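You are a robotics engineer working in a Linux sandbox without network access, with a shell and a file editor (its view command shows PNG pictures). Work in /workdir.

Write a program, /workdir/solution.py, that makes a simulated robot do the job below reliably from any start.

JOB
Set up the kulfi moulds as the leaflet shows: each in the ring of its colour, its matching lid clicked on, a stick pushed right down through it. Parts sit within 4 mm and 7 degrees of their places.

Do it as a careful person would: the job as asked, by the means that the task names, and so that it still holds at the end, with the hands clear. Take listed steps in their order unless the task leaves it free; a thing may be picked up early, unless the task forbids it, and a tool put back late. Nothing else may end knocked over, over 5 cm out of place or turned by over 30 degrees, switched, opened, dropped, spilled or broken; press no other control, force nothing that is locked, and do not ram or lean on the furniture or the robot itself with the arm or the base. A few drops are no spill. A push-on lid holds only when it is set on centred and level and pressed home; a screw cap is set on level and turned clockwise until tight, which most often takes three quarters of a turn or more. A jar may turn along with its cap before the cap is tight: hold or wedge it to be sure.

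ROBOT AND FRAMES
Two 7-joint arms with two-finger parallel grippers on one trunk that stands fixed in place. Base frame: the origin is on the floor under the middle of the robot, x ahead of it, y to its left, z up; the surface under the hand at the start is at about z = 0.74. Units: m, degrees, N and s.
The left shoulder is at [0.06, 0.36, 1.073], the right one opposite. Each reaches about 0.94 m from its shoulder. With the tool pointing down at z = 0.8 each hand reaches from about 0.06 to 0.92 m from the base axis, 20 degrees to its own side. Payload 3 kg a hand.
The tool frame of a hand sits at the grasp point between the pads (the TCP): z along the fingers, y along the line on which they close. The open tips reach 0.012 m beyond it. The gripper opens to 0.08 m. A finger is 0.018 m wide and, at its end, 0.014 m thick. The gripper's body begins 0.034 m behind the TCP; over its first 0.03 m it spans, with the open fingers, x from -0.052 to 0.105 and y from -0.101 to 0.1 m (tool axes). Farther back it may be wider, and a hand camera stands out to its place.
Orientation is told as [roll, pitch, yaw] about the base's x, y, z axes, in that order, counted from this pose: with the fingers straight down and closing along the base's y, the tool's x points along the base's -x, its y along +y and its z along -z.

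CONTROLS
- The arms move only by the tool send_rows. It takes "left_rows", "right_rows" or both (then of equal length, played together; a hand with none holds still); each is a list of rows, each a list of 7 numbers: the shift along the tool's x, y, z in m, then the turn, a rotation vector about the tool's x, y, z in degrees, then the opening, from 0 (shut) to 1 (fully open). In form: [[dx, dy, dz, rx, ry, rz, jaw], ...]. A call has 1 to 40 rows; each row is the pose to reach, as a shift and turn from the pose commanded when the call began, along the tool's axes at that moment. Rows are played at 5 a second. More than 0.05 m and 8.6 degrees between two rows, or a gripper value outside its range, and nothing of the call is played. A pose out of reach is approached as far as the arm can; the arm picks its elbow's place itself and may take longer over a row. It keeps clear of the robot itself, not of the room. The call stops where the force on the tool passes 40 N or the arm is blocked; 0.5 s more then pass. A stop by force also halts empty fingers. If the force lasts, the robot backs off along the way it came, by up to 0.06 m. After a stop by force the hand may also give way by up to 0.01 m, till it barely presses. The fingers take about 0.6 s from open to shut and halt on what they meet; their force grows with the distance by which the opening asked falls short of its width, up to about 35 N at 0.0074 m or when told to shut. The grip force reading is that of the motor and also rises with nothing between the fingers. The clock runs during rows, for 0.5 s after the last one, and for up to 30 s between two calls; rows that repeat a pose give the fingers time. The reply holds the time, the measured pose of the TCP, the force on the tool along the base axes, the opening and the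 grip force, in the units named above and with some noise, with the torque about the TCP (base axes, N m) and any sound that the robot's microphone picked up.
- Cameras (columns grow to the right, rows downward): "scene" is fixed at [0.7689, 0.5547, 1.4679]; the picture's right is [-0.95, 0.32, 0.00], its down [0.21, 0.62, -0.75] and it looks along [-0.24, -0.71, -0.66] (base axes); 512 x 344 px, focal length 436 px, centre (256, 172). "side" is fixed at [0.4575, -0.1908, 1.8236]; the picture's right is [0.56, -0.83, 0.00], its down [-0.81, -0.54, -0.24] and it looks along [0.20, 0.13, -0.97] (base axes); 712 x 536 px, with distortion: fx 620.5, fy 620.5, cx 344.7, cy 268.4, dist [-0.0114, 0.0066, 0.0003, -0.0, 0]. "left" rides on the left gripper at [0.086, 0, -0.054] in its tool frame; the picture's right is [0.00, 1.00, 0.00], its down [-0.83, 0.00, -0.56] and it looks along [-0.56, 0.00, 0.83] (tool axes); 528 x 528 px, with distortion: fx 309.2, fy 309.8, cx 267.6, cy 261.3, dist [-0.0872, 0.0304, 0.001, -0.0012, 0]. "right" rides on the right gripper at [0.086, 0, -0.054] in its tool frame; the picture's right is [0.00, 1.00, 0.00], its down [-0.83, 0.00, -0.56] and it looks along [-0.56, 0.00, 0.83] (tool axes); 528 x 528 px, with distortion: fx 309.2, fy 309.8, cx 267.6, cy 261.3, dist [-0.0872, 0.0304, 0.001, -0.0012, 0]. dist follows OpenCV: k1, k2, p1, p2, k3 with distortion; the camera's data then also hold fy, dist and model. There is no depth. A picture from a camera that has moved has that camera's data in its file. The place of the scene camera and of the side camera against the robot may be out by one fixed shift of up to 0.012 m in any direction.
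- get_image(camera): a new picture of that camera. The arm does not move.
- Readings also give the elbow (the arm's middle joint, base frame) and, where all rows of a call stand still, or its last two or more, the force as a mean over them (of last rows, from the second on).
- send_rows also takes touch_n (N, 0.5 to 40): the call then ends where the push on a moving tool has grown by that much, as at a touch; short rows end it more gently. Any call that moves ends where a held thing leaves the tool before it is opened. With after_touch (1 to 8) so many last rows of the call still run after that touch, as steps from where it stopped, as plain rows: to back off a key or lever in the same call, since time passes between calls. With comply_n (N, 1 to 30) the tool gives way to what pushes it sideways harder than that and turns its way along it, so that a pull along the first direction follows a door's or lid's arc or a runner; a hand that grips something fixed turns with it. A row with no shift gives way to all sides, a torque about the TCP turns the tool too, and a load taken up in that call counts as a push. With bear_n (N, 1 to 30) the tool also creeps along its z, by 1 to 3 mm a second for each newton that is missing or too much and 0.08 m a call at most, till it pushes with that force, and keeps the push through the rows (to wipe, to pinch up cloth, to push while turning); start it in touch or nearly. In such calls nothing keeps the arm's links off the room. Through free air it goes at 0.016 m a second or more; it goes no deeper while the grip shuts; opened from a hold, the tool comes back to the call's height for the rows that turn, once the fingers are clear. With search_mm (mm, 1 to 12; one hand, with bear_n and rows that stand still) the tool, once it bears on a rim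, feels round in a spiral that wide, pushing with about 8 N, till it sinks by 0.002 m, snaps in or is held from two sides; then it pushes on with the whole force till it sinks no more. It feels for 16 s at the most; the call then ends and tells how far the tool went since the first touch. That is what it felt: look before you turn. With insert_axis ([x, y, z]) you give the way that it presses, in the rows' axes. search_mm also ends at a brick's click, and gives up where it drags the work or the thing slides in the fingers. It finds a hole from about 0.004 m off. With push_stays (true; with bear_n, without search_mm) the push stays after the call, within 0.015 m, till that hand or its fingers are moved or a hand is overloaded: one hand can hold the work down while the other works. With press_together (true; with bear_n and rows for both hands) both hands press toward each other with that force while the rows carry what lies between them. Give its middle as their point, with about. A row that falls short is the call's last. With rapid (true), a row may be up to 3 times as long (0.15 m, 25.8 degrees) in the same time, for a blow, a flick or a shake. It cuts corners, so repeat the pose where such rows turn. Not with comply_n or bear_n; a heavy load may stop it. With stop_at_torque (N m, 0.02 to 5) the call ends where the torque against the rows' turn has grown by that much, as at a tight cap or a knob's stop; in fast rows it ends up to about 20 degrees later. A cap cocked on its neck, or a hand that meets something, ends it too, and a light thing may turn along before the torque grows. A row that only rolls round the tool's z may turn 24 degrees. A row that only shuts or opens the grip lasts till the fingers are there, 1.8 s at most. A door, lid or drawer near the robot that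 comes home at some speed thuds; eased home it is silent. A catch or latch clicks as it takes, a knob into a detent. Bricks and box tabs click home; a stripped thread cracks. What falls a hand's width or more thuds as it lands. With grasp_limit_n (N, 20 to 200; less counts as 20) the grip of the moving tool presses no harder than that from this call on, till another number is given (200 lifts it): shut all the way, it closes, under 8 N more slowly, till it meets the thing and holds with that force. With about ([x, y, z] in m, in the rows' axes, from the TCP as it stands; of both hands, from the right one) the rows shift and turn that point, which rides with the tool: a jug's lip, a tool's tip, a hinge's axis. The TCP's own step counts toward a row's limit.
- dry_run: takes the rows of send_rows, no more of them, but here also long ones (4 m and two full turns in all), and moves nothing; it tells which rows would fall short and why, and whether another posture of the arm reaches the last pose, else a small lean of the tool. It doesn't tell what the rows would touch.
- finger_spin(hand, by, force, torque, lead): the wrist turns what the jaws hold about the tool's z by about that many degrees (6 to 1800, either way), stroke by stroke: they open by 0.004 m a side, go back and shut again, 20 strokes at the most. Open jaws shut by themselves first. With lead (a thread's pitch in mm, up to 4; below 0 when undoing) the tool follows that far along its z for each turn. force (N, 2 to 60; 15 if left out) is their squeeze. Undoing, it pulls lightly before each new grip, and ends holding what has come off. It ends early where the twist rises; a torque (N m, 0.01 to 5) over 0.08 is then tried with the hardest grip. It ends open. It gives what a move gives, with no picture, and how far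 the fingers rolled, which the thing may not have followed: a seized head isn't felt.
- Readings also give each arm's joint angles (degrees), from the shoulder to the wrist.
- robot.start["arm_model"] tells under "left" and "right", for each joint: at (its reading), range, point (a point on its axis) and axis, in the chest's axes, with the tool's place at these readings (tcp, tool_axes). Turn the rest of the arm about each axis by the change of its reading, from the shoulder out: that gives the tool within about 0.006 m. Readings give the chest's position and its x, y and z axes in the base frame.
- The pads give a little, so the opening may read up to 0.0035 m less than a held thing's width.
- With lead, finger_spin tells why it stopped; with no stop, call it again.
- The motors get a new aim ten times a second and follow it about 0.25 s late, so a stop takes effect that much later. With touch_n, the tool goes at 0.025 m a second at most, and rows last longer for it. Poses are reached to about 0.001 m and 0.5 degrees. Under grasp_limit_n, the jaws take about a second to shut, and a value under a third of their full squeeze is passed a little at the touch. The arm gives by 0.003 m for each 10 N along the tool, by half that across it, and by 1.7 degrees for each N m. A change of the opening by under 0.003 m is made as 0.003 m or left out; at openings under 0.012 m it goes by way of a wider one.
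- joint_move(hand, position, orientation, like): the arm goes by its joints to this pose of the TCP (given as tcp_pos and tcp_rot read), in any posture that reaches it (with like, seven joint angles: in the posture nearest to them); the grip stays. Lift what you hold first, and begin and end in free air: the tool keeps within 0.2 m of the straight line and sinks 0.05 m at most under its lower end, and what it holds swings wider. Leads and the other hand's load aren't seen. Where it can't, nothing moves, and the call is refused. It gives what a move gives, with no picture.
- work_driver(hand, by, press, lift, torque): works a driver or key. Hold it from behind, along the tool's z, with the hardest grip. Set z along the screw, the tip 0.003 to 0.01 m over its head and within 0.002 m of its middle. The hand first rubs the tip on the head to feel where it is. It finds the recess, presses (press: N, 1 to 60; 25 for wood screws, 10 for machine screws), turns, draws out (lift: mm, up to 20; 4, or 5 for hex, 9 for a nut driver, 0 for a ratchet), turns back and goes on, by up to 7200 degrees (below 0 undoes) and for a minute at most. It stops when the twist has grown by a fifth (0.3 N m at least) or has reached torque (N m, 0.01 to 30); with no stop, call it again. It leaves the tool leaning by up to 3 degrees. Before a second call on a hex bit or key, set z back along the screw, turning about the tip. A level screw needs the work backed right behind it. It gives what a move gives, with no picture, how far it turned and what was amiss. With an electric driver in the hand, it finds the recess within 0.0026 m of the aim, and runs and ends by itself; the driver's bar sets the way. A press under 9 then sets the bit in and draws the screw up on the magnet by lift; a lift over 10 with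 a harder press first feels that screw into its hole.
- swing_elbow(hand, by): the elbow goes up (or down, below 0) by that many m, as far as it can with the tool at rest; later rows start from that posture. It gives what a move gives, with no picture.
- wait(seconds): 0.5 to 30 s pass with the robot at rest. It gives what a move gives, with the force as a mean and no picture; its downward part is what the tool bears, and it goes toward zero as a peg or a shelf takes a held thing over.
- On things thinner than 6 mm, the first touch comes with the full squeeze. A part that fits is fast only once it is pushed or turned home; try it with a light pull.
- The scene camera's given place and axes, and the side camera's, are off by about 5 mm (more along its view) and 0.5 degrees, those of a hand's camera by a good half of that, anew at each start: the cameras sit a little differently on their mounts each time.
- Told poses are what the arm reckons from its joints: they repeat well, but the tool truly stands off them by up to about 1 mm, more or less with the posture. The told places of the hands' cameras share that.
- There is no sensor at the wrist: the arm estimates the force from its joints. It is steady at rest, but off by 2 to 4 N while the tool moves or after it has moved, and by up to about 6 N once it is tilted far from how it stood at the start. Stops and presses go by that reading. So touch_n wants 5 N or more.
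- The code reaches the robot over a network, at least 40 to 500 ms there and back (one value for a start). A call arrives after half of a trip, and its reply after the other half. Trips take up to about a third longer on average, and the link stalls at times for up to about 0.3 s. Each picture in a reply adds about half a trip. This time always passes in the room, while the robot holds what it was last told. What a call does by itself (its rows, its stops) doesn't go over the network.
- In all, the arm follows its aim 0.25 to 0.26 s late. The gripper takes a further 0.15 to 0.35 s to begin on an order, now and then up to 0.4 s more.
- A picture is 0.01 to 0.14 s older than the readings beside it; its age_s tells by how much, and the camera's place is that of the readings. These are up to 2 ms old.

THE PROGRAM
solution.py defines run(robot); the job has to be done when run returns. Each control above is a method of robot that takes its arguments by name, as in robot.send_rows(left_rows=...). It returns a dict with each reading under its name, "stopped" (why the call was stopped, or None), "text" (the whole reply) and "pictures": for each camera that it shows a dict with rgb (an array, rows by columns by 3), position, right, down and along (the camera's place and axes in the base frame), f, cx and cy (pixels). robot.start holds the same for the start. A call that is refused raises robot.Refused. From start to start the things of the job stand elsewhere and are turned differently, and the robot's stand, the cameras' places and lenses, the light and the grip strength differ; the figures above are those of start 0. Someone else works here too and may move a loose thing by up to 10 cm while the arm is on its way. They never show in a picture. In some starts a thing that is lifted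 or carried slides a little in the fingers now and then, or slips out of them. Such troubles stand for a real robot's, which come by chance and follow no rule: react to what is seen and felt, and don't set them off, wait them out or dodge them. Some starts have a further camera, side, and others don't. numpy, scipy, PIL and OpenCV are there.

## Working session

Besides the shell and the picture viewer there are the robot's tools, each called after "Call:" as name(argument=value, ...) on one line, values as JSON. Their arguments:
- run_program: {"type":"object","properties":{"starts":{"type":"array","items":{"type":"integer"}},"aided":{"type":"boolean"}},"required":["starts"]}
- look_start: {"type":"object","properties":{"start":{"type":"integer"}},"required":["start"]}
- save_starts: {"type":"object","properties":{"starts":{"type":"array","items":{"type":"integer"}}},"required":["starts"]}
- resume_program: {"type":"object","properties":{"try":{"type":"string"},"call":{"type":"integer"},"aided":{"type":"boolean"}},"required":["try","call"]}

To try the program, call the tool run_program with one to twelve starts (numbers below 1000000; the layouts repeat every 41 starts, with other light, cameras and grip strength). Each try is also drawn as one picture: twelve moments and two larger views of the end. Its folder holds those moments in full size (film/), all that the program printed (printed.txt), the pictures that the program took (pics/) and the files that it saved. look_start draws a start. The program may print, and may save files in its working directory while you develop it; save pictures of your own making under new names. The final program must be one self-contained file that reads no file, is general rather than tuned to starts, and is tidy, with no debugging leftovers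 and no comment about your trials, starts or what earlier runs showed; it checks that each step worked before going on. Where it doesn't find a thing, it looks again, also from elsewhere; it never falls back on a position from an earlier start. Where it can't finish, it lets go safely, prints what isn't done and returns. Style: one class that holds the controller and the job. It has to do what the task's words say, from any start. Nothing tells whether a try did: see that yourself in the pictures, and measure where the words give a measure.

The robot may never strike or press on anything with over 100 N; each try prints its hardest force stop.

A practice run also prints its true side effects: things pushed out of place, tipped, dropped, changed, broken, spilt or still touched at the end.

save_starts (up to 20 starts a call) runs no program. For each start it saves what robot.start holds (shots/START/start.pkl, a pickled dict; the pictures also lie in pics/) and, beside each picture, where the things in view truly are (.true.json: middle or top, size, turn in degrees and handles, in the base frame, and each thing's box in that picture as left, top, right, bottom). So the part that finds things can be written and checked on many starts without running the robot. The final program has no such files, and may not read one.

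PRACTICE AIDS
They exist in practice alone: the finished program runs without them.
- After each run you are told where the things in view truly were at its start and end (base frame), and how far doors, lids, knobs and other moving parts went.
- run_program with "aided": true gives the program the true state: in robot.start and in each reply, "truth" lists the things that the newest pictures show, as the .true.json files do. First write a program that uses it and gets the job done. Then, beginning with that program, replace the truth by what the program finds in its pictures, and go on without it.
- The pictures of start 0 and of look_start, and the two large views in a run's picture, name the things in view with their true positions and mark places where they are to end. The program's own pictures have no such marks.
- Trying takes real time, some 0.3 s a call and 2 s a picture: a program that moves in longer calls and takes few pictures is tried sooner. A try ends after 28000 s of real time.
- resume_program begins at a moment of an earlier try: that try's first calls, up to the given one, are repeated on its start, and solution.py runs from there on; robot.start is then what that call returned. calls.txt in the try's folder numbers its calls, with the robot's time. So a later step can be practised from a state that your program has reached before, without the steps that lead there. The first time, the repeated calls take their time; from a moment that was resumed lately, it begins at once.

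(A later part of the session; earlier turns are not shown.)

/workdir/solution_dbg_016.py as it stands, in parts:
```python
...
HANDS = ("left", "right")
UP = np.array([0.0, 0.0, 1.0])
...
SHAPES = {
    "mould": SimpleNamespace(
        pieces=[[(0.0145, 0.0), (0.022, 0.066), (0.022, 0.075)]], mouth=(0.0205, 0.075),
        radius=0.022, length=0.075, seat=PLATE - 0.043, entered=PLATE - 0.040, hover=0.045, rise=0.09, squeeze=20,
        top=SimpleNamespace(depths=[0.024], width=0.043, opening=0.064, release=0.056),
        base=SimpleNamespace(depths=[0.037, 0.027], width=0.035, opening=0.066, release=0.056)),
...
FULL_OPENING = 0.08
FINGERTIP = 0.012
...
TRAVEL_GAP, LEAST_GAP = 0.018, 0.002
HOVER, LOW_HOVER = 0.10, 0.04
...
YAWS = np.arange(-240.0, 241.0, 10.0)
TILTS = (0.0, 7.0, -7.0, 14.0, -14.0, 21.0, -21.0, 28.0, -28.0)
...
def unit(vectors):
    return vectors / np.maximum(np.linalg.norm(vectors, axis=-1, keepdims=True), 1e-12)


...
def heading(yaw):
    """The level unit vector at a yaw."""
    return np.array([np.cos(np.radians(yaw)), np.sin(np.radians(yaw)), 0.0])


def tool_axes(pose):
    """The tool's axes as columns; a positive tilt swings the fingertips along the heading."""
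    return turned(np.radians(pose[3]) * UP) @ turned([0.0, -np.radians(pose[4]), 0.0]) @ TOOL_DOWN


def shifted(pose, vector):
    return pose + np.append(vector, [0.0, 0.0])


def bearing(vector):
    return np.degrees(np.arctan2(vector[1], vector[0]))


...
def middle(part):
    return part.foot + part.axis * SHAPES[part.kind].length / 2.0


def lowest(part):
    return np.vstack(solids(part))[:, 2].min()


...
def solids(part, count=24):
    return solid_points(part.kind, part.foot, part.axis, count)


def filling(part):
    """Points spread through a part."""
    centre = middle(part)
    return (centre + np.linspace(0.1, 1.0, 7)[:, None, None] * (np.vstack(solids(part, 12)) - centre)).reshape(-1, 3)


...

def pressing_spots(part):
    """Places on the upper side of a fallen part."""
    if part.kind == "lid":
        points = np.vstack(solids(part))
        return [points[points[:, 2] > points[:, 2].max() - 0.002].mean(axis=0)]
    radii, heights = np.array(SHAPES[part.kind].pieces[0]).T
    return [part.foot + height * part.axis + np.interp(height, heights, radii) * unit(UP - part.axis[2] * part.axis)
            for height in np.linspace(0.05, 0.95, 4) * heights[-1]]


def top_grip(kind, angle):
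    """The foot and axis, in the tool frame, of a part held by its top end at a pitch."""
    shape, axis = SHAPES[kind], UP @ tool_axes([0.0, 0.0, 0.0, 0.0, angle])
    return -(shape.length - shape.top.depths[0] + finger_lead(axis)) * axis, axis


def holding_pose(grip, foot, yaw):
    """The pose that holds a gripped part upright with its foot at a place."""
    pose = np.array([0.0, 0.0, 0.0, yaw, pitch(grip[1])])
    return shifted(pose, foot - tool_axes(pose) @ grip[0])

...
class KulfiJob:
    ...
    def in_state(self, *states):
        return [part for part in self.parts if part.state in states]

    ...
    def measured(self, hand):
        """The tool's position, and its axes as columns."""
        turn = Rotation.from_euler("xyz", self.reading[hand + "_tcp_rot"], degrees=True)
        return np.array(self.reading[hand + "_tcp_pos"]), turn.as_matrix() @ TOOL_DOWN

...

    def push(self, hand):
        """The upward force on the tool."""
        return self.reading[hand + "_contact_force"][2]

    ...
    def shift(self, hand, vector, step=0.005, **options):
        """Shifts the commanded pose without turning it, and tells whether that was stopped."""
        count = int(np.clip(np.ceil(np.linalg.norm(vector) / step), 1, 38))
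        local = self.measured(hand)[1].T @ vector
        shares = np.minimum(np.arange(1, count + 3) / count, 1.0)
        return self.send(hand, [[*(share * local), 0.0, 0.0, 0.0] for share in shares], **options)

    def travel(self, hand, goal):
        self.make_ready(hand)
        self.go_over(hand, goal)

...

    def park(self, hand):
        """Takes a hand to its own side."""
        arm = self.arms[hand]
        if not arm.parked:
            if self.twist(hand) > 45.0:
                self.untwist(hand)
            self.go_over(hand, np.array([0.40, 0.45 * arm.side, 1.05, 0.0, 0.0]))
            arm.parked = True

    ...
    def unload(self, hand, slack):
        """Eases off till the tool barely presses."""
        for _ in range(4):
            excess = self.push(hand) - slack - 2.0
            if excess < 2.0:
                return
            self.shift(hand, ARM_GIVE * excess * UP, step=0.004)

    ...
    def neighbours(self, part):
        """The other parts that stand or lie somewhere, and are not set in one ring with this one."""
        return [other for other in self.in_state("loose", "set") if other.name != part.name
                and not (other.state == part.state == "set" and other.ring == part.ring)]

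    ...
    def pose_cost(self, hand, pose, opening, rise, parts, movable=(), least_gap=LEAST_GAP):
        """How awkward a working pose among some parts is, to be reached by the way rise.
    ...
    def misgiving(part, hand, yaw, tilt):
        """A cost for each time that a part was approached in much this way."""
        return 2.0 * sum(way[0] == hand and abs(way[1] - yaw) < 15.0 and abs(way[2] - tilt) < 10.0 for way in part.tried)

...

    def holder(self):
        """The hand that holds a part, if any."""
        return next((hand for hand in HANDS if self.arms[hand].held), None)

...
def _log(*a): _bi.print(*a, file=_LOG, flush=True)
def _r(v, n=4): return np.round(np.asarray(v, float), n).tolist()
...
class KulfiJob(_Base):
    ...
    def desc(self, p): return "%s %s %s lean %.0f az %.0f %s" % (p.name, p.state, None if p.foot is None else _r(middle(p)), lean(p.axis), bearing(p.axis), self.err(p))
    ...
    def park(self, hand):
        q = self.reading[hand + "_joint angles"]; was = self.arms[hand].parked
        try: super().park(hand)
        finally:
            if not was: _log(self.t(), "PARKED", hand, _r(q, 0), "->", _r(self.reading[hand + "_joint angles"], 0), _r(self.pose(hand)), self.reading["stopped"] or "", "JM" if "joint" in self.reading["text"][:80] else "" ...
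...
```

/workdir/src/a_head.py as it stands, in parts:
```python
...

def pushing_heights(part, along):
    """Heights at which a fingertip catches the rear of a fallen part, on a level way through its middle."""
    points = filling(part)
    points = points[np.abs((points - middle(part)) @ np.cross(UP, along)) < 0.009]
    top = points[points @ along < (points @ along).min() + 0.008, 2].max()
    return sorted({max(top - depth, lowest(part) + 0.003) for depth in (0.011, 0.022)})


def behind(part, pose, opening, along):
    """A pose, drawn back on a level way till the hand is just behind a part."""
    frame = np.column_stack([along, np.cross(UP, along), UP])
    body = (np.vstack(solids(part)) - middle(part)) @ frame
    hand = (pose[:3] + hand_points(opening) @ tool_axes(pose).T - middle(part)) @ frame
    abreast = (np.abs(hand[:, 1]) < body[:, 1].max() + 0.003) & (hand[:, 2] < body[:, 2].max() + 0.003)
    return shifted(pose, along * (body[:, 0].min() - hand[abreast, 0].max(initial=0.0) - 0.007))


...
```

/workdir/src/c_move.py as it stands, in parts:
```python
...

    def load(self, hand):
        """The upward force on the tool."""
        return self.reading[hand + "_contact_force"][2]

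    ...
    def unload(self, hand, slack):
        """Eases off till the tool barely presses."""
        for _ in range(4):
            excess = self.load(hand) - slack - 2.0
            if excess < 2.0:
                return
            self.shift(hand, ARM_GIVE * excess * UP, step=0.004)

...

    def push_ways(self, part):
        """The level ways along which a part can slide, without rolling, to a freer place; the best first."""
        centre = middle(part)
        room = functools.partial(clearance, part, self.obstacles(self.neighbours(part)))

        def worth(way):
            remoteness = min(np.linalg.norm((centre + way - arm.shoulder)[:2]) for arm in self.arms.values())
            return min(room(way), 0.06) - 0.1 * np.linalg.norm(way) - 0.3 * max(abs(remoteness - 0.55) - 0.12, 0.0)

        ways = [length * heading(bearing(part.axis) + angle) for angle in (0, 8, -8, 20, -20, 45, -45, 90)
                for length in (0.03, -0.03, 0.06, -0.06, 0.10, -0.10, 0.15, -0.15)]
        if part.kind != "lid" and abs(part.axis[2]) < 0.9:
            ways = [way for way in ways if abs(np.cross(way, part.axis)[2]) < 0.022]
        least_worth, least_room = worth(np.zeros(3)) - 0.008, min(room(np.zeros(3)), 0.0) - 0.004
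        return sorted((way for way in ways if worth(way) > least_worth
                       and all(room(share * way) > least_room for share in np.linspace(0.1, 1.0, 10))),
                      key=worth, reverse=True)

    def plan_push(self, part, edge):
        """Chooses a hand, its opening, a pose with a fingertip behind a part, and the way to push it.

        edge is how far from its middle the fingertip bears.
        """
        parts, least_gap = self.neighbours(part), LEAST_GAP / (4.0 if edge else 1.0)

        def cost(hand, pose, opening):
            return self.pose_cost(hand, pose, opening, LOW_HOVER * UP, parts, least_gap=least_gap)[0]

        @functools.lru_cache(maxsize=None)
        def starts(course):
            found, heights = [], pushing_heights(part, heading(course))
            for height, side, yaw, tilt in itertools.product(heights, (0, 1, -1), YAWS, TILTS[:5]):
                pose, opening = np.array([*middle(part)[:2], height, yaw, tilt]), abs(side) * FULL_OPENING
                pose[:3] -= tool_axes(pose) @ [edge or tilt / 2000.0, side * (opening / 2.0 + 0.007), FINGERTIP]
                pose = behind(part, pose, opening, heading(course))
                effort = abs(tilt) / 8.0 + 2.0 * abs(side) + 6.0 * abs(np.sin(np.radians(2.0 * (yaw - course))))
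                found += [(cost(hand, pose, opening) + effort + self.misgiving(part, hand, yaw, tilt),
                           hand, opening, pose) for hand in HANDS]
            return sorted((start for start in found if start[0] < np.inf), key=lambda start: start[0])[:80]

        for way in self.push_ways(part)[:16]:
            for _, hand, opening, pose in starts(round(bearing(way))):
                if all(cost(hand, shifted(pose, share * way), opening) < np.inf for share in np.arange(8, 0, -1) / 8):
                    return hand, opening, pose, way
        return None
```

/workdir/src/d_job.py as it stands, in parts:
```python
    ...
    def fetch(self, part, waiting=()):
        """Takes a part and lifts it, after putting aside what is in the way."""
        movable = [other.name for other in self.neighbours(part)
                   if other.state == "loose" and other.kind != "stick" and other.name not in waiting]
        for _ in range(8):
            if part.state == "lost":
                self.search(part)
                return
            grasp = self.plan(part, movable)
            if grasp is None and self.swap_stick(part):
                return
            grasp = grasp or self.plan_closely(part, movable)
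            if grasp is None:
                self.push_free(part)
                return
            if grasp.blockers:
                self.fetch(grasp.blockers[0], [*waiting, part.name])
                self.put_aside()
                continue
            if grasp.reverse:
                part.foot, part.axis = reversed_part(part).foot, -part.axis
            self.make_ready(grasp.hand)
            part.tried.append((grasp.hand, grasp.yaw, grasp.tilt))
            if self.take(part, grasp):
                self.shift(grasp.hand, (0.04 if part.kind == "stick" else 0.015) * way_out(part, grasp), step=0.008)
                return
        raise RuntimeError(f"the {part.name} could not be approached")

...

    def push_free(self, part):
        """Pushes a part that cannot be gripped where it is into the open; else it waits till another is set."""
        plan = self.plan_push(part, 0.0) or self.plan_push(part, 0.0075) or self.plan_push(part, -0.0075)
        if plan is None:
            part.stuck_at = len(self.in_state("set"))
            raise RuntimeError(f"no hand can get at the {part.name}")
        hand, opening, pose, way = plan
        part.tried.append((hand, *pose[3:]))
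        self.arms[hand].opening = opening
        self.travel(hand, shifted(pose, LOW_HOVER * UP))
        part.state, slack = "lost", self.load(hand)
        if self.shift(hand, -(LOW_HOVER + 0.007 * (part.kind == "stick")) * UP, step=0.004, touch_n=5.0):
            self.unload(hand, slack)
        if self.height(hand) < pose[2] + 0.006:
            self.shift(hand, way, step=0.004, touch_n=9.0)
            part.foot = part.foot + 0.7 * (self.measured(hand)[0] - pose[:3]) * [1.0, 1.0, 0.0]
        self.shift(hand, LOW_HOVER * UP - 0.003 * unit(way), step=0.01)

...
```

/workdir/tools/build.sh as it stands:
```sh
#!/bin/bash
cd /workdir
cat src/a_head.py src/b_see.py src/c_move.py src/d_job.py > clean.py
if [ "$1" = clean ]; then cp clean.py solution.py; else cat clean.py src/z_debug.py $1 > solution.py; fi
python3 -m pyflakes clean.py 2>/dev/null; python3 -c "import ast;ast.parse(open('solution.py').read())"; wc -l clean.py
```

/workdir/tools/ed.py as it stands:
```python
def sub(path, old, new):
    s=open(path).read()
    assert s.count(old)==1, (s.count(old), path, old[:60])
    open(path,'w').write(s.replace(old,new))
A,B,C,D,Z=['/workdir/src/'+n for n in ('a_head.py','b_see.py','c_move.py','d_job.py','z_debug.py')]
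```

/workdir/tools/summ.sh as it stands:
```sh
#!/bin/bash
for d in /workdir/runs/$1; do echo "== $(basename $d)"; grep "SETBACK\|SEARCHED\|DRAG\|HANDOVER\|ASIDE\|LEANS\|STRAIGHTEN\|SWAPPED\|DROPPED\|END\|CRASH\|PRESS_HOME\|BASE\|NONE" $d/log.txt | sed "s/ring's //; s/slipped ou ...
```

```bash
cd /workdir; python3 - <<'EOF'
exec(open('tools/ed.py').read())
s=open(A).read()
i=s.index('def pushing_heights(part'); j=s.index('def behind(')
s=s[:i]+'''def pressing_spots(part):
    """Places on the upper side of a fallen part."""
    if part.kind == "lid":
        points = np.vstack(solids(part))
        return [points[points[:, 2] > points[:, 2].max() - 0.002].mean(axis=0)]
    radii, heights = np.array(SHAPES[part.kind].pieces[0]).T
    return [part.foot + height * part.axis + np.interp(height, heights, radii) * unit(UP - part.axis[2] * part.axis)
            for height in np.linspace(0.05, 0.95, 4) * heights[-1]]


def pushing_spots(part, along):
    """Places at a fallen part's middle, low enough for a fingertip to catch its rear on a level way."""
    points = filling(part)
    points = points[np.abs((points - middle(part)) @ np.cross(UP, along)) < 0.009]
    top = points[points @ along < (points @ along).min() + 0.008, 2].max()
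    heights = {max(top - depth, lowest(part) + 0.003) for depth in (0.011, 0.022)}
    return [np.append(middle(part)[:2], height) for height in sorted(heights)]


'''+s[j:]
sub_old='''def top_grip(kind, angle):'''
s=s.replace(sub_old,'''def nudging_poses(part, course, edge):
    """Poses with a fingertip behind a part for a push along a course, or with no course on top of it.

    edge is how far from its middle the fingertip bears. Each pose comes with its opening and a cost.
    """
    spots = pressing_spots(part) if course is None else pushing_spots(part, heading(course))
    for spot, side, yaw, tilt in itertools.product(spots, (0, 1, -1), YAWS, TILTS if course is None else TILTS[:5]):
        pose, opening = np.array([*spot, yaw, tilt]), abs(side) * FULL_OPENING
        contact = [edge or np.clip(tilt / 2000.0, -0.007, 0.007), side * (opening / 2.0 + 0.007), FINGERTIP]
        pose, cost = shifted(pose, -tool_axes(pose) @ contact), abs(tilt) / 8.0 + 2.0 * abs(side)
        if course is not None:
            pose = behind(part, pose, opening, heading(course))
            cost += 6.0 * abs(np.sin(np.radians(2.0 * (yaw - course))))
        yield pose, opening, cost


'''+sub_old)
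open(A,'w').write(s)
s=open(C).read()
i=s.index('    def plan_push(self')
s=s[:i]+'''    def plan_nudge(self, part, pressing, edge):
        """Chooses a hand, its opening, a pose with a fingertip behind or on a part, and the way to slide it."""
        parts, least_gap = self.neighbours(part), LEAST_GAP / (4.0 if edge else 1.0)

        def cost(hand, pose, opening):
            return self.pose_cost(hand, pose, opening, LOW_HOVER * UP, parts, least_gap=least_gap)[0]

        @functools.lru_cache(maxsize=None)
        def starts(course):
            found = [(cost(hand, pose, opening) + effort + self.misgiving(part, hand, *pose[3:]), hand, opening, pose)
                     for pose, opening, effort in nudging_poses(part, course, edge) for hand in HANDS]
            return sorted((start for start in found if start[0] < np.inf), key=lambda start: start[0])[:80]

        for way in self.free_ways(part)[:14]:
            for _, hand, opening, pose in starts(None if pressing else round(bearing(way))):
                if all(cost(hand, shifted(pose, step / 8.0 * way), opening) < np.inf for step in range(8, 0, -1)):
                    return SimpleNamespace(hand=hand, opening=opening, pose=pose, way=way, pressing=pressing)
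        return None
'''
s=s.replace('def push_ways','def free_ways').replace('self.load(','self.push(').replace('def load(self','def push(self')
open(C,'w').write(s)
s=open(D).read()
i=s.index('    def push_free(self'); j=s.index('    def holder(self')
s=s[:i]+'''    def nudge(self, part):
        """Slides a part that cannot be gripped where it is into the open; else it waits till another is set."""
        manners = itertools.product((False, True), (0.0, 0.0075, -0.0075))
        plan = next(filter(None, (self.plan_nudge(part, *manner) for manner in manners)), None)
        if plan is None:
            part.stuck_at = len(self.in_state("set"))
            raise RuntimeError(f"no hand can get at the {part.name}")
        hand, pose = plan.hand, plan.pose
        part.tried.append((hand, *pose[3:]))
        self.arms[hand].opening = plan.opening
        self.travel(hand, shifted(pose, LOW_HOVER * UP))
        part.state, slack = "lost", self.push(hand)
        beyond = 0.007 * (plan.pressing or part.kind == "stick")
        touched = self.shift(hand, -(LOW_HOVER + beyond) * UP, step=0.004, touch_n=5.0)
        self.unload(hand, slack)
        if (touched or not plan.pressing) and self.height(hand) < pose[2] + 0.007 + 0.018 * abs(part.axis[2]):
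            if plan.pressing:
                self.shift(hand, -0.0014 * UP)
            self.shift(hand, plan.way, step=0.004, touch_n=9.0)
            part.foot = part.foot + 0.5 * (self.measured(hand)[0] - pose[:3]) * [1.0, 1.0, 0.0]
        self.shift(hand, LOW_HOVER * UP, step=0.01)

'''+s[j:]
s=s.replace('self.push_free(part)','self.nudge(part)').replace('self.load(','self.push(')
open(D,'w').write(s)
s=open(Z).read()
i=s.index('    def plan_push(self'); j=s.index('    def park(self')
s=s[:i]+'''    def plan_nudge(self, part, pressing, edge):
        t = _time.time(); p = super().plan_nudge(part, pressing, edge)
        _log("DRAG", "press" if pressing else "push", edge, self.desc(part), p and (p.hand, p.opening, _r(p.pose, 3), _r(p.way, 3)), "%.1fs" % (_time.time() - t)); return p
'''+s[j:]
open(Z,'w').write(s)
EOF
tools/build.sh src/y_inject.py;  awk 'length>120{print FILENAME":"FNR": "length}' src/[a-d]_*.py; grep -n "stuck\|drag" src/[a-d]_*.py; head -c 1500 runs/017_start42/printed.txt; tail -40 solution_dbg_016.py | head -60
```

```text
1935 clean.py
src/d_job.py:50:                                      stuck_at=None, tried=[])
src/d_job.py:224:            part.stuck_at = len(self.in_state("set"))
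src/d_job.py:497:               if part.steps < MAX_STEPS and part.stuck_at != len(self.in_state("set"))]
src/d_job.py:546:                    part.state, part.steps, part.stuck_at = "lost", MAX_STEPS // 2, None
start 834.1 [0.5589, -0.0395, 0.8167] [-0.7, 1.0, 0.2] [-0.11, 0.06, -0.01] 0.08 stopped in row 12 (left hand): the force on the tool changed by as much as was asked; the commanded pose now lies on the row's line, as far along as the tool got 
drag 842.8 [0.4428, -0.0571, 0.7551] [-2.2, 2.3, 2.7] [-0.1, 0.15, -0.04] 0.08 None 
time_s: 842.8
left_tcp_pos: [0.4428, -0.0571, 0.7551]
left_tcp_rot: [0.0, 27.8, -179.9]
left_contact_force: [-2.2, 2.3, 2.7]
left_mean force: [-0.79, 1.82, 0.76]
left_ft_torque: [-0.1, 0.15, -0.04]
left_grip_width: 0.08
left_grasp_force: 0.0
left_joint angles: [35.0, 36.2, 11.8, 121.3, -87.0, 25.7, -55.0]
left_elbow: [0.2569, 0.202, 1.28]
right_tcp_pos: [0.402, -0.4509, 1.051]
right_tcp_rot: [-0.2, 0.0, 0.3]
right_contact_force: [-0.9, -0.7, 1.1]
right_mean force: [-0.83, -0.66, 1.11]
right_ft_torque: [0.06, 0.24, -0.03]
right_grip_width: 0.08
right_grasp_force: 0.1
right_joint angles: [3.6, -35.3, -17.7, 154.0, -11.8, 60.5, -5.3]
right_elbow: [-0.057, -0.3919, 1.3759]
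left joints allow a turn about the tool's z of: [150.0, -170.0]
chest position: [-0.0001, -0.0001, 1.073]
chest axes: [[1.0, 0.0, 0.0001], [0.0, 1.0, 0.0], [-0.0001, 0.0, 1.0]]
up 845.4 [0.4431, -0.0567, 0.8332] [-0.5, -0.6, -1.9] [-0.01, -0.08, -0.13] 0.08 None 
            except Exception:
                _log("CRASH", _tb.format_exc()); raise
        return super().attempt(logged, *arguments)
    def run(self):
        t = _time.time(); super().run(); _log(self.t(), "END", [p.name for p in self.parts if p.state != "set"], "%.0fs real" % (_time.time() - t))


# ======================================================================= practice: own drops
_Logged = KulfiJob
class KulfiJob(_Logged):
    P = {"mould": 0.15, "lid": 0.12, "stick": 0.4}
    _rng = None; _left = None
    def grip(self, part, grasp):
        super().grip(part, grasp)
        cls = KulfiJob
        if cls._rng is None: cls._rng = np.random.default_rng(int(abs(self.robot.start["left_tcp_pos"][0]) * 1e4) + SEED)
        first = part.name not in self._drops; self._drops[part.name] = 1
        first = first and not any(p.stuck_at is not None and p.state != "set" for p in self.parts)
        cls._left = cls._rng.uniform(0.02, 0.19) + (0.05 if part.kind == "stick" else 0) if first and cls._rng.random() < self.P[part.kind] else None
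    def send(self, hand, rows, **options):
        cls, arm = KulfiJob, self.arms[hand]
        if self.reading["time_s"] > 1500:
            _log(self.t(), "END CUTOFF", [p.name for p in self.parts if p.state != "set"]); raise SystemExit
        if arm.held and cls._left is not None and "touch_n" not in options:
            rows = np.array(rows, float)
            path = np.cumsum(np.linalg.norm(np.diff(np.vstack([np.zeros(3), rows[:, :3]]), axis=0), axis=1))
            if path[-1] > cls._left:
                k = int(np.argmax(path > cls._left)); cls._left = None
                wide = min(1.0, (self.reading[hand + "_grip_width"] + 0.012) / 0.08)
                out = [[*map(float, row), 0.0 if i < k - 1 else wide] for i, row in enumerate(rows[:k + 2])]
                out += out[-1:] * 3
                self.reading = self.robot.send_rows(**{hand + "_rows": out})
                _log(self.t(), "DROPPED", arm.held.name, _r(self.pose(hand)))
                return super().send(hand, np.zeros((5, 6)))
            cls._left -= path[-1]
        return super().send(hand, rows, **options)
    def run(self):
        try: super().run()
        except SystemExit: pass
SEED = 1
```

```bash
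cd /workdir; cp src/y_inject.py src/y_moulds.py; python3 - <<'EOF'
exec(open('tools/ed.py').read())
F='/workdir/src/y_moulds.py'
sub(F,'''        if self.reading["time_s"] > 1500:
''','''        if self.parts and all(p.state == "set" for p in self.parts[:6]) or self.reading["time_s"] > 1500:
''')
EOF
tools/build.sh src/y_moulds.py
```

```text
1935 clean.py
```

Call:
run_program(starts=[5], aided=true)

```text
start 5: the program ran to its end; ended at 267 s after 149 calls; force stops 0; side effects: none; picture: runs/024_start5/film.png
truly, at the start (base frame, m): red mould middle [0.782, 0.148, 0.786], turned 88.0 degrees; bamboo stick middle [0.815, 0.09, 0.812], turned -90.0 degrees; yellow mould middle [0.634, 0.15, 0.786], turned -76.0 degrees; bamboo stick middle [0.815, 0.05, 0.812], turned -90.0 degrees; green mould middle [0.726, 0.315, 0.786], turned 119.0 degrees; bamboo stick middle [0.815, 0.01, 0.812], turned -90.0 degrees; blue mould middle [0.821, 0.257, 0.786], turned -49.0 degrees; bamboo stick middle [0.815, -0.03, 0.812], turned -90.0 degrees; pink mould middle [0.572, 0.321, 0.786], turned -144.0 degrees; bamboo stick middle [0.815, -0.07, 0.812], turned -90.0 degrees; purple mould middle [0.706, 0.18, 0.786], turned -90.0 degrees; bamboo stick middle [0.815, -0.11, 0.812], turned -90.0 degrees; red mould lid middle [0.616, -0.29, 0.761], turned -90.0 degrees; yellow mould lid middle [0.828, -0.165, 0.761], turned 34.0 degrees; green mould lid middle [0.706, -0.2, 0.761], turned -90.0 degrees; blue mould lid middle [0.615, -0.183, 0.761], turned -111.0 degrees
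truly, at the end (base frame, m): red mould middle [0.699, 0.058, 0.792], turned 67.0 degrees; bamboo stick middle [0.816, 0.09, 0.811], turned -90.0 degrees; yellow mould middle [0.7, -0.01, 0.792], turned -95.0 degrees; bamboo stick middle [0.816, 0.05, 0.811], turned -90.0 degrees; green mould middle [0.7, -0.077, 0.792], turned 89.0 degrees; bamboo stick middle [0.816, 0.01, 0.811], turned -90.0 degrees; blue mould middle [0.632, 0.059, 0.792], turned -80.0 degrees; bamboo stick middle [0.816, -0.03, 0.811], turned -90.0 degrees; pink mould middle [0.632, -0.009, 0.792], turned -174.0 degrees; bamboo stick middle [0.816, -0.07, 0.811], turned -90.0 degrees; purple mould middle [0.632, -0.077, 0.792], turned -103.0 degrees; bamboo stick middle [0.816, -0.11, 0.811], turned -90.0 degrees; red mould lid middle [0.616, -0.29, 0.761], turned -90.0 degrees; yellow mould lid middle [0.828, -0.165, 0.761], turned 34.0 degrees; green mould lid middle [0.706, -0.2, 0.761], turned -90.0 degrees; blue mould lid middle [0.615, -0.183, 0.761], turned -111.0 degrees
Setback: the yellow ring's mould slipped out of the fingers
```

```bash
cd /workdir; tools/summ.sh '024_*' 230 | grep -v "PLAN.*NONE"; grep -A8 "^DRAG" runs/024_start5/log.txt | cut -c1-140
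```

```text
== 024_start5
  98.3 DROPPED yellow mould [0.6343, 0.1504, 0.9175, 59.9, 0.0]
 102.5 SETBACK the yellow mould slipped
SEARCHED yellow mould loose [0.6347, 0.1503, 0.7871] lean 1 az -98 err [-0.3, 0.3, 1.1] true tilt 0 10s
 266.4 END CUTOFF ["green lid", "yellow ring's lid", "red ring's lid", "purple ring's lid", "pink ring's lid", "blue ring's lid", "green ring's stick", "yellow ring's stick", "red ring's stick", "purple ring's stick", "pink ring's
```

```bash
cd /workdir; python3 - <<'EOF'
exec(open('tools/ed.py').read())
F='/workdir/src/y_moulds.py'
sub(F,'"mould": 0.15','"mould": 0.6')
sub(F,'uniform(0.02, 0.19)','uniform(0.13, 0.26)')
EOF
tools/build.sh src/y_moulds.py
```

```text
1935 clean.py
```

Call:
run_program(starts=[2,5,6,10,14,18,26,30], aided=true)

```text
start 2: the program ran to its end; ended at 443 s after 239 calls; force stops 0; side effects: none; picture: runs/025_start2/film.png
truly, at the start (base frame, m): red mould middle [0.745, 0.059, 0.786], turned -139.0 degrees; bamboo stick middle [0.766, -0.01, 0.811], turned -90.0 degrees; yellow mould middle [0.584, 0.098, 0.786], turned -179.0 degrees; bamboo stick middle [0.766, -0.05, 0.811], turned -90.0 degrees; green mould middle [0.667, 0.225, 0.786], turned 30.0 degrees; bamboo stick middle [0.766, -0.09, 0.811], turned -90.0 degrees; blue mould middle [0.772, 0.147, 0.786], turned 65.0 degrees; bamboo stick middle [0.766, -0.13, 0.811], turned -90.0 degrees; pink mould middle [0.566, 0.17, 0.786], turned -90.0 degrees; bamboo stick middle [0.766, -0.17, 0.811], turned -90.0 degrees; purple mould middle [0.656, 0.08, 0.786], turned -90.0 degrees; bamboo stick middle [0.766, -0.21, 0.811], turned -90.0 degrees; red mould lid middle [0.566, -0.39, 0.761], turned -90.0 degrees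; yellow mould lid middle [0.724, -0.296, 0.761], turned -180.0 degrees; green mould lid middle [0.656, -0.272, 0.761], turned 170.0 degrees; blue mould lid middle [0.566, -0.3, 0.761], turned -90.0 degrees
truly, at the end (base frame, m): red mould middle [0.649, -0.042, 0.792], turned -175.0 degrees; bamboo stick middle [0.766, -0.01, 0.811], turned -90.0 degrees; yellow mould middle [0.649, -0.11, 0.792], turned -175.0 degrees; bamboo stick middle [0.766, -0.05, 0.811], turned -90.0 degrees; green mould middle [0.65, -0.178, 0.792], turned 0.0 degrees; bamboo stick middle [0.766, -0.09, 0.811], turned -90.0 degrees; blue mould middle [0.582, -0.042, 0.792], turned 39.0 degrees; bamboo stick middle [0.766, -0.13, 0.811], turned -90.0 degrees; pink mould middle [0.583, -0.109, 0.792], turned -95.0 degrees; bamboo stick middle [0.766, -0.17, 0.811], turned -90.0 degrees; purple mould middle [0.582, -0.178, 0.792], turned -100.0 degrees; bamboo stick middle [0.766, -0.21, 0.811], turned -90.0 degrees; red mould lid middle [0.566, -0.39, 0.761], turned -90.0 degrees; yellow mould lid middle [0.724, -0.296, 0.761], turned -180.0 degrees; green mould lid middle [0.656, -0.272, 0.761], turned 170.0 degrees; blue mould lid middle [0.566, -0.3, 0.761], turned -90.0 degrees
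Setback: the yellow ring's mould slipped out of the fingers
Setback: the red ring's mould slipped out of the fingers
Setback: the red ring's mould slipped out of the fingers
Setback: the pink ring's mould slipped out of the fingers
Setback: the blue ring's mould slipped out of the fingers

start 5: the program ran to its end; ended at 449 s after 245 calls; force stops 0; side effects: none; picture: runs/025_start5/film.png
truly, at the start (base frame, m): red mould middle [0.782, 0.148, 0.786], turned 88.0 degrees; bamboo stick middle [0.815, 0.09, 0.812], turned -90.0 degrees; yellow mould middle [0.634, 0.15, 0.786], turned -76.0 degrees; bamboo stick middle [0.815, 0.05, 0.812], turned -90.0 degrees; green mould middle [0.726, 0.315, 0.786], turned 119.0 degrees; bamboo stick middle [0.815, 0.01, 0.812], turned -90.0 degrees; blue mould middle [0.821, 0.257, 0.786], turned -49.0 degrees; bamboo stick middle [0.815, -0.03, 0.812], turned -90.0 degrees; pink mould middle [0.572, 0.321, 0.786], turned -144.0 degrees; bamboo stick middle [0.815, -0.07, 0.812], turned -90.0 degrees; purple mould middle [0.706, 0.18, 0.786], turned -90.0 degrees; bamboo stick middle [0.815, -0.11, 0.812], turned -90.0 degrees; red mould lid middle [0.616, -0.29, 0.761], turned -90.0 degrees; yellow mould lid middle [0.828, -0.165, 0.761], turned 34.0 degrees; green mould lid middle [0.706, -0.2, 0.761], turned -90.0 degrees; blue mould lid middle [0.615, -0.183, 0.761], turned -111.0 degrees
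truly, at the end (base frame, m): red mould middle [0.7, 0.058, 0.792], turned 67.0 degrees; bamboo stick middle [0.816, 0.09, 0.811], turned -90.0 degrees; yellow mould middle [0.699, -0.009, 0.792], turned -142.0 degrees; bamboo stick middle [0.816, 0.05, 0.811], turned -90.0 degrees; green mould middle [0.7, -0.077, 0.792], turned 89.0 degrees; bamboo stick middle [0.816, 0.01, 0.811], turned -90.0 degrees; blue mould middle [0.633, 0.057, 0.792], turned 173.0 degrees; bamboo stick middle [0.816, -0.03, 0.811], turned -90.0 degrees; pink mould middle [0.631, -0.01, 0.792], turned -177.0 degrees; bamboo stick middle [0.816, -0.07, 0.811], turned -90.0 degrees; purple mould middle [0.631, -0.078, 0.792], turned -36.0 degrees; bamboo stick middle [0.816, -0.11, 0.811], turned -90.0 degrees; red mould lid middle [0.616, -0.29, 0.761], turned -90.0 degrees; yellow mould lid middle [0.828, -0.165, 0.761], turned 34.0 degrees; green mould lid middle [0.706, -0.2, 0.761], turned -90.0 degrees; blue mould lid middle [0.615, -0.183, 0.761], turned -111.0 degrees
Setback: the yellow ring's mould slipped out of the fingers
Setback: the purple ring's mould slipped out of the fingers
Setback: the pink ring's mould slipped out of the fingers
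Setback: the blue ring's mould slipped out of the fingers

start 6: the program ran to its end; ended at 614 s after 304 calls; force stops 0; side effects: none; picture: runs/025_start6/film.png
truly, at the start (base frame, m): red mould middle [0.732, 0.187, 0.786], turned 141.0 degrees; bamboo stick middle [0.765, 0.14, 0.812], turned -90.0 degrees; yellow mould middle [0.531, 0.246, 0.786], turned 115.0 degrees; bamboo stick middle [0.765, 0.1, 0.812], turned -90.0 degrees; green mould middle [0.656, 0.32, 0.786], turned -90.0 degrees; bamboo stick middle [0.765, 0.06, 0.812], turned -90.0 degrees; blue mould middle [0.73, 0.266, 0.786], turned 96.0 degrees; bamboo stick middle [0.765, 0.02, 0.812], turned -90.0 degrees; pink mould middle [0.549, 0.372, 0.786], turned 85.0 degrees; bamboo stick middle [0.765, -0.02, 0.812], turned -90.0 degrees; purple mould middle [0.647, 0.208, 0.786], turned -45.0 degrees; bamboo stick middle [0.765, -0.06, 0.812], turned -90.0 degrees; red mould lid middle [0.566, -0.24, 0.761], turned -90.0 degrees; yellow mould lid middle [0.786, -0.108, 0.761], turned -179.0 degrees; green mould lid middle [0.673, -0.118, 0.761], turned -84.0 degrees; blue mould lid middle [0.523, -0.139, 0.761], turned 12.0 degrees
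truly, at the end (base frame, m): red mould middle [0.649, 0.109, 0.792], turned -35.0 degrees; bamboo stick middle [0.766, 0.14, 0.811], turned -90.0 degrees; yellow mould middle [0.65, 0.039, 0.792], turned 106.0 degrees; bamboo stick middle [0.766, 0.1, 0.811], turned -90.0 degrees; green mould middle [0.649, -0.029, 0.792], turned -171.0 degrees; bamboo stick middle [0.766, 0.06, 0.811], turned -90.0 degrees; blue mould middle [0.582, 0.109, 0.792], turned -110.0 degrees; bamboo stick middle [0.766, 0.02, 0.811], turned -90.0 degrees; pink mould middle [0.582, 0.04, 0.792], turned 48.0 degrees; bamboo stick middle [0.766, -0.02, 0.811], turned -90.0 degrees; purple mould middle [0.582, -0.028, 0.792], turned 105.0 degrees; bamboo stick middle [0.766, -0.06, 0.811], turned -90.0 degrees; red mould lid middle [0.566, -0.24, 0.761], turned -90.0 degrees; yellow mould lid middle [0.786, -0.108, 0.761], turned -179.0 degrees; green mould lid middle [0.673, -0.118, 0.761], turned -84.0 degrees; blue mould lid middle [0.523, -0.139, 0.761], turned 12.0 degrees
Setback: the green ring's mould slipped out of the fingers
Setback: the red ring's mould slipped out of the fingers
Setback: the blue ring's mould slipped out of the fingers
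Setback: the pink ring's mould slipped out of the fingers

start 10: the program ran to its end; ended at 368 s after 181 calls; force stops 0; side effects: none; picture: runs/025_start10/film.png
truly, at the start (base frame, m): red mould middle [0.796, 0.095, 0.786], turned -142.0 degrees; bamboo stick middle [0.815, 0.04, 0.812], turned -90.0 degrees; yellow mould middle [0.583, 0.153, 0.786], turned -30.0 degrees; bamboo stick middle [0.815, 0.0, 0.812], turned -90.0 degrees; green mould middle [0.685, 0.179, 0.786], turned -2.0 degrees; bamboo stick middle [0.815, -0.04, 0.812], turned -90.0 degrees; blue mould middle [0.853, 0.282, 0.786], turned 80.0 degrees; bamboo stick middle [0.815, -0.08, 0.812], turned -90.0 degrees; pink mould middle [0.599, 0.263, 0.786], turned 139.0 degrees; bamboo stick middle [0.815, -0.12, 0.812], turned -90.0 degrees; purple mould middle [0.698, 0.108, 0.786], turned 6.0 degrees; bamboo stick middle [0.815, -0.16, 0.812], turned -90.0 degrees; red mould lid middle [0.594, -0.347, 0.761], turned -122.0 degrees; yellow mould lid middle [0.816, -0.207, 0.761], turned 178.0 degrees; green mould lid middle [0.716, -0.217, 0.761], turned 127.0 degrees; blue mould lid middle [0.616, -0.25, 0.761], turned -90.0 degrees
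truly, at the end (base frame, m): red mould middle [0.7, 0.009, 0.792], turned -4.0 degrees; bamboo stick middle [0.816, 0.04, 0.811], turned -90.0 degrees; yellow mould middle [0.7, -0.059, 0.792], turned 8.0 degrees; bamboo stick middle [0.816, 0.0, 0.811], turned -90.0 degrees; green mould middle [0.7, -0.127, 0.792], turned -12.0 degrees; bamboo stick middle [0.816, -0.04, 0.811], turned -90.0 degrees; blue mould middle [0.632, 0.009, 0.792], turned 49.0 degrees; bamboo stick middle [0.816, -0.08, 0.811], turned -90.0 degrees; pink mould middle [0.632, -0.059, 0.792], turned 117.0 degrees; bamboo stick middle [0.816, -0.12, 0.811], turned -90.0 degrees; purple mould middle [0.631, -0.127, 0.792], turned 5.0 degrees; bamboo stick middle [0.816, -0.16, 0.811], turned -90.0 degrees; red mould lid middle [0.594, -0.347, 0.761], turned -122.0 degrees; yellow mould lid middle [0.816, -0.207, 0.761], turned 178.0 degrees; green mould lid middle [0.716, -0.217, 0.761], turned 127.0 degrees; blue mould lid middle [0.616, -0.25, 0.761], turned -90.0 degrees
Setback: the yellow ring's mould slipped out of the fingers
Setback: the red ring's mould slipped out of the fingers
Setback: the pink ring's mould slipped out of the fingers

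start 14: the program ran to its end; ended at 556 s after 298 calls; force stops 0; side effects: none; picture: runs/025_start14/film.png
truly, at the start (base frame, m): red mould middle [0.735, 0.234, 0.786], turned -180.0 degrees; bamboo stick middle [0.765, 0.14, 0.812], turned -90.0 degrees; yellow mould middle [0.575, 0.205, 0.786], turned 54.0 degrees; bamboo stick middle [0.765, 0.1, 0.812], turned -90.0 degrees; green mould middle [0.652, 0.343, 0.786], turned -91.0 degrees; bamboo stick middle [0.765, 0.06, 0.812], turned -90.0 degrees; blue mould middle [0.806, 0.344, 0.786], turned -159.0 degrees; bamboo stick middle [0.765, 0.02, 0.812], turned -90.0 degrees; pink mould middle [0.562, 0.279, 0.786], turned -49.0 degrees; bamboo stick middle [0.765, -0.02, 0.812], turned -90.0 degrees; purple mould middle [0.656, 0.23, 0.786], turned -90.0 degrees; bamboo stick middle [0.765, -0.06, 0.812], turned -90.0 degrees; red mould lid middle [0.566, -0.24, 0.761], turned -90.0 degrees; yellow mould lid middle [0.763, -0.124, 0.761], turned -42.0 degrees; green mould lid middle [0.656, -0.15, 0.761], turned -90.0 degrees; blue mould lid middle [0.584, -0.155, 0.761], turned 120.0 degrees
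truly, at the end (base frame, m): red mould middle [0.65, 0.109, 0.792], turned 138.0 degrees; bamboo stick middle [0.766, 0.14, 0.811], turned -90.0 degrees; yellow mould middle [0.65, 0.04, 0.792], turned 34.0 degrees; bamboo stick middle [0.766, 0.1, 0.811], turned -90.0 degrees; green mould middle [0.649, -0.027, 0.792], turned -141.0 degrees; bamboo stick middle [0.766, 0.06, 0.811], turned -90.0 degrees; blue mould middle [0.581, 0.108, 0.792], turned 145.0 degrees; bamboo stick middle [0.766, 0.02, 0.811], turned -90.0 degrees; pink mould middle [0.582, 0.041, 0.792], turned -76.0 degrees; bamboo stick middle [0.766, -0.02, 0.811], turned -90.0 degrees; purple mould middle [0.582, -0.027, 0.792], turned 17.0 degrees; bamboo stick middle [0.766, -0.06, 0.811], turned -90.0 degrees; red mould lid middle [0.566, -0.24, 0.761], turned -90.0 degrees; yellow mould lid middle [0.763, -0.124, 0.761], turned -42.0 degrees; green mould lid middle [0.656, -0.15, 0.761], turned -90.0 degrees; blue mould lid middle [0.584, -0.155, 0.761], turned 120.0 degrees
Setback: the yellow ring's mould slipped out of the fingers
Setback: the red ring's mould slipped out of the fingers
Setback: the purple ring's mould slipped out of the fingers
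Setback: the pink ring's mould slipped out of the fingers
Setback: the blue ring's mould slipped out of the fingers

start 18: the program ran to its end; ended at 699 s after 334 calls; force stops 0; side effects: none; picture: runs/025_start18/film.png
truly, at the start (base frame, m): red mould middle [0.795, 0.167, 0.786], turned 37.0 degrees; bamboo stick middle [0.765, 0.09, 0.812], turned -90.0 degrees; yellow mould middle [0.544, 0.204, 0.786], turned -97.0 degrees; bamboo stick middle [0.765, 0.05, 0.812], turned -90.0 degrees; green mould middle [0.656, 0.27, 0.786], turned -90.0 degrees; bamboo stick middle [0.765, 0.01, 0.812], turned -90.0 degrees; blue mould middle [0.754, 0.293, 0.786], turned 7.0 degrees; bamboo stick middle [0.765, -0.03, 0.812], turned -90.0 degrees; pink mould middle [0.568, 0.312, 0.786], turned -168.0 degrees; bamboo stick middle [0.765, -0.07, 0.812], turned -90.0 degrees; purple mould middle [0.64, 0.203, 0.786], turned 42.0 degrees; bamboo stick middle [0.765, -0.11, 0.812], turned -90.0 degrees; red mould lid middle [0.566, -0.29, 0.761], turned -90.0 degrees; yellow mould lid middle [0.788, -0.169, 0.761], turned 148.0 degrees; green mould lid middle [0.669, -0.271, 0.761], turned 29.0 degrees; blue mould lid middle [0.539, -0.195, 0.761], turned -1.0 degrees
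truly, at the end (base frame, m): red mould middle [0.65, 0.058, 0.792], turned -140.0 degrees; bamboo stick middle [0.764, 0.089, 0.811], turned -90.0 degrees; yellow mould middle [0.65, -0.011, 0.792], turned -47.0 degrees; bamboo stick middle [0.766, 0.05, 0.811], turned -90.0 degrees; green mould middle [0.65, -0.078, 0.792], turned -165.0 degrees; bamboo stick middle [0.766, 0.01, 0.811], turned -90.0 degrees; blue mould middle [0.581, 0.058, 0.792], turned -33.0 degrees; bamboo stick middle [0.766, -0.03, 0.811], turned -90.0 degrees; pink mould middle [0.582, -0.011, 0.792], turned 130.0 degrees; bamboo stick middle [0.766, -0.07, 0.811], turned -90.0 degrees; purple mould middle [0.582, -0.078, 0.792], turned 45.0 degrees; bamboo stick middle [0.766, -0.11, 0.811], turned -90.0 degrees; red mould lid middle [0.566, -0.29, 0.761], turned -90.0 degrees; yellow mould lid middle [0.788, -0.169, 0.761], turned 148.0 degrees; green mould lid middle [0.669, -0.271, 0.761], turned 29.0 degrees; blue mould lid middle [0.539, -0.195, 0.761], turned -1.0 degrees
Setback: the green ring's mould slipped out of the fingers
Setback: the red ring's mould slipped out of the fingers
Setback: the purple ring's mould could not be made out in the fingers
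Setback: the purple ring's mould could not be made out in the fingers
Setback: the purple ring's mould could not be made out in the fingers
Setback: the pink ring's mould slipped out of the fingers

start 26: the program ran to its end; ended at 450 s after 241 calls; force stops 0; side effects: none; picture: runs/025_start26/film.png
truly, at the start (base frame, m): red mould middle [0.796, 0.18, 0.786], turned -90.0 degrees; bamboo stick middle [0.815, 0.09, 0.812], turned -90.0 degrees; yellow mould middle [0.573, 0.208, 0.786], turned -176.0 degrees; bamboo stick middle [0.815, 0.05, 0.812], turned -90.0 degrees; green mould middle [0.718, 0.32, 0.786], turned 75.0 degrees; bamboo stick middle [0.815, 0.01, 0.812], turned -90.0 degrees; blue mould middle [0.827, 0.279, 0.786], turned 113.0 degrees; bamboo stick middle [0.815, -0.03, 0.812], turned -90.0 degrees; pink mould middle [0.616, 0.27, 0.786], turned -90.0 degrees; bamboo stick middle [0.815, -0.07, 0.812], turned -90.0 degrees; purple mould middle [0.68, 0.229, 0.786], turned 14.0 degrees; bamboo stick middle [0.815, -0.11, 0.812], turned -90.0 degrees; red mould lid middle [0.616, -0.29, 0.761], turned -90.0 degrees; yellow mould lid middle [0.781, -0.2, 0.761], turned -23.0 degrees; green mould lid middle [0.692, -0.208, 0.761], turned -111.0 degrees; blue mould lid middle [0.616, -0.2, 0.761], turned -90.0 degrees
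truly, at the end (base frame, m): red mould middle [0.699, 0.057, 0.792], turned -111.0 degrees; bamboo stick middle [0.816, 0.09, 0.811], turned -90.0 degrees; yellow mould middle [0.7, -0.01, 0.792], turned 155.0 degrees; bamboo stick middle [0.816, 0.05, 0.811], turned -90.0 degrees; green mould middle [0.699, -0.079, 0.792], turned 77.0 degrees; bamboo stick middle [0.816, 0.01, 0.811], turned -90.0 degrees; blue mould middle [0.632, 0.057, 0.792], turned 74.0 degrees; bamboo stick middle [0.816, -0.03, 0.811], turned -90.0 degrees; pink mould middle [0.632, -0.011, 0.792], turned -156.0 degrees; bamboo stick middle [0.816, -0.07, 0.811], turned -90.0 degrees; purple mould middle [0.632, -0.078, 0.792], turned -1.0 degrees; bamboo stick middle [0.816, -0.11, 0.811], turned -90.0 degrees; red mould lid middle [0.616, -0.29, 0.761], turned -90.0 degrees; yellow mould lid middle [0.781, -0.2, 0.761], turned -23.0 degrees; green mould lid middle [0.692, -0.208, 0.761], turned -111.0 degrees; blue mould lid middle [0.616, -0.2, 0.761], turned -90.0 degrees
Setback: the green ring's mould slipped out of the fingers
Setback: the yellow ring's mould slipped out of the fingers
Setback: the purple ring's mould slipped out of the fingers
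Setback: the pink ring's mould slipped out of the fingers

start 30: the program ran to its end; ended at 937 s after 433 calls; force stops 0; side effects: none; picture: runs/025_start30/film.png
truly, at the start (base frame, m): red mould middle [0.775, 0.153, 0.786], turned 61.0 degrees; bamboo stick middle [0.815, 0.09, 0.812], turned -90.0 degrees; yellow mould middle [0.616, 0.18, 0.786], turned -90.0 degrees; bamboo stick middle [0.815, 0.05, 0.812], turned -90.0 degrees; green mould middle [0.7, 0.277, 0.786], turned -85.0 degrees; bamboo stick middle [0.815, 0.01, 0.812], turned -90.0 degrees; blue mould middle [0.777, 0.229, 0.786], turned -104.0 degrees; bamboo stick middle [0.815, -0.03, 0.812], turned -90.0 degrees; pink mould middle [0.611, 0.246, 0.786], turned 20.0 degrees; bamboo stick middle [0.815, -0.07, 0.812], turned -90.0 degrees; purple mould middle [0.706, 0.18, 0.786], turned -90.0 degrees; bamboo stick middle [0.815, -0.11, 0.812], turned -90.0 degrees; red mould lid middle [0.616, -0.29, 0.761], turned -90.0 degrees; yellow mould lid middle [0.849, -0.203, 0.761], turned -70.0 degrees; green mould lid middle [0.716, -0.168, 0.761], turned 107.0 degrees; blue mould lid middle [0.612, -0.175, 0.761], turned 13.0 degrees
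truly, at the end (base frame, m): red mould middle [0.697, 0.057, 0.792], turned 115.0 degrees; bamboo stick middle [0.816, 0.09, 0.811], turned -90.0 degrees; yellow mould middle [0.698, -0.011, 0.792], turned 132.0 degrees; bamboo stick middle [0.816, 0.05, 0.811], turned -90.0 degrees; green mould middle [0.698, -0.078, 0.792], turned 74.0 degrees; bamboo stick middle [0.816, 0.01, 0.811], turned -90.0 degrees; blue mould middle [0.628, 0.057, 0.792], turned -130.0 degrees; bamboo stick middle [0.816, -0.03, 0.811], turned -90.0 degrees; pink mould middle [0.63, -0.012, 0.792], turned 115.0 degrees; bamboo stick middle [0.816, -0.07, 0.811], turned -90.0 degrees; purple mould middle [0.631, -0.079, 0.792], turned 45.0 degrees; bamboo stick middle [0.816, -0.11, 0.811], turned -90.0 degrees; red mould lid middle [0.616, -0.29, 0.761], turned -90.0 degrees; yellow mould lid middle [0.849, -0.203, 0.761], turned -70.0 degrees; green mould lid middle [0.716, -0.168, 0.761], turned 107.0 degrees; blue mould lid middle [0.612, -0.175, 0.761], turned 13.0 degrees
Setback: the green ring's mould slipped out of the fingers
Setback: the yellow ring's mould slipped out of the fingers
Setback: the purple ring's mould slipped out of the fingers
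Setback: the pink ring's mould slipped out of the fingers
Setback: the green ring's mould could not be made out in the fingers
Setback: the green ring's mould could not be made out in the fingers
Setback: the green ring's mould could not be made out in the fingers
Setback: the yellow ring's mould could not be lined up
Setback: the red ring's mould slipped out of the fingers
Setback: the blue ring's mould slipped out of the fingers
```

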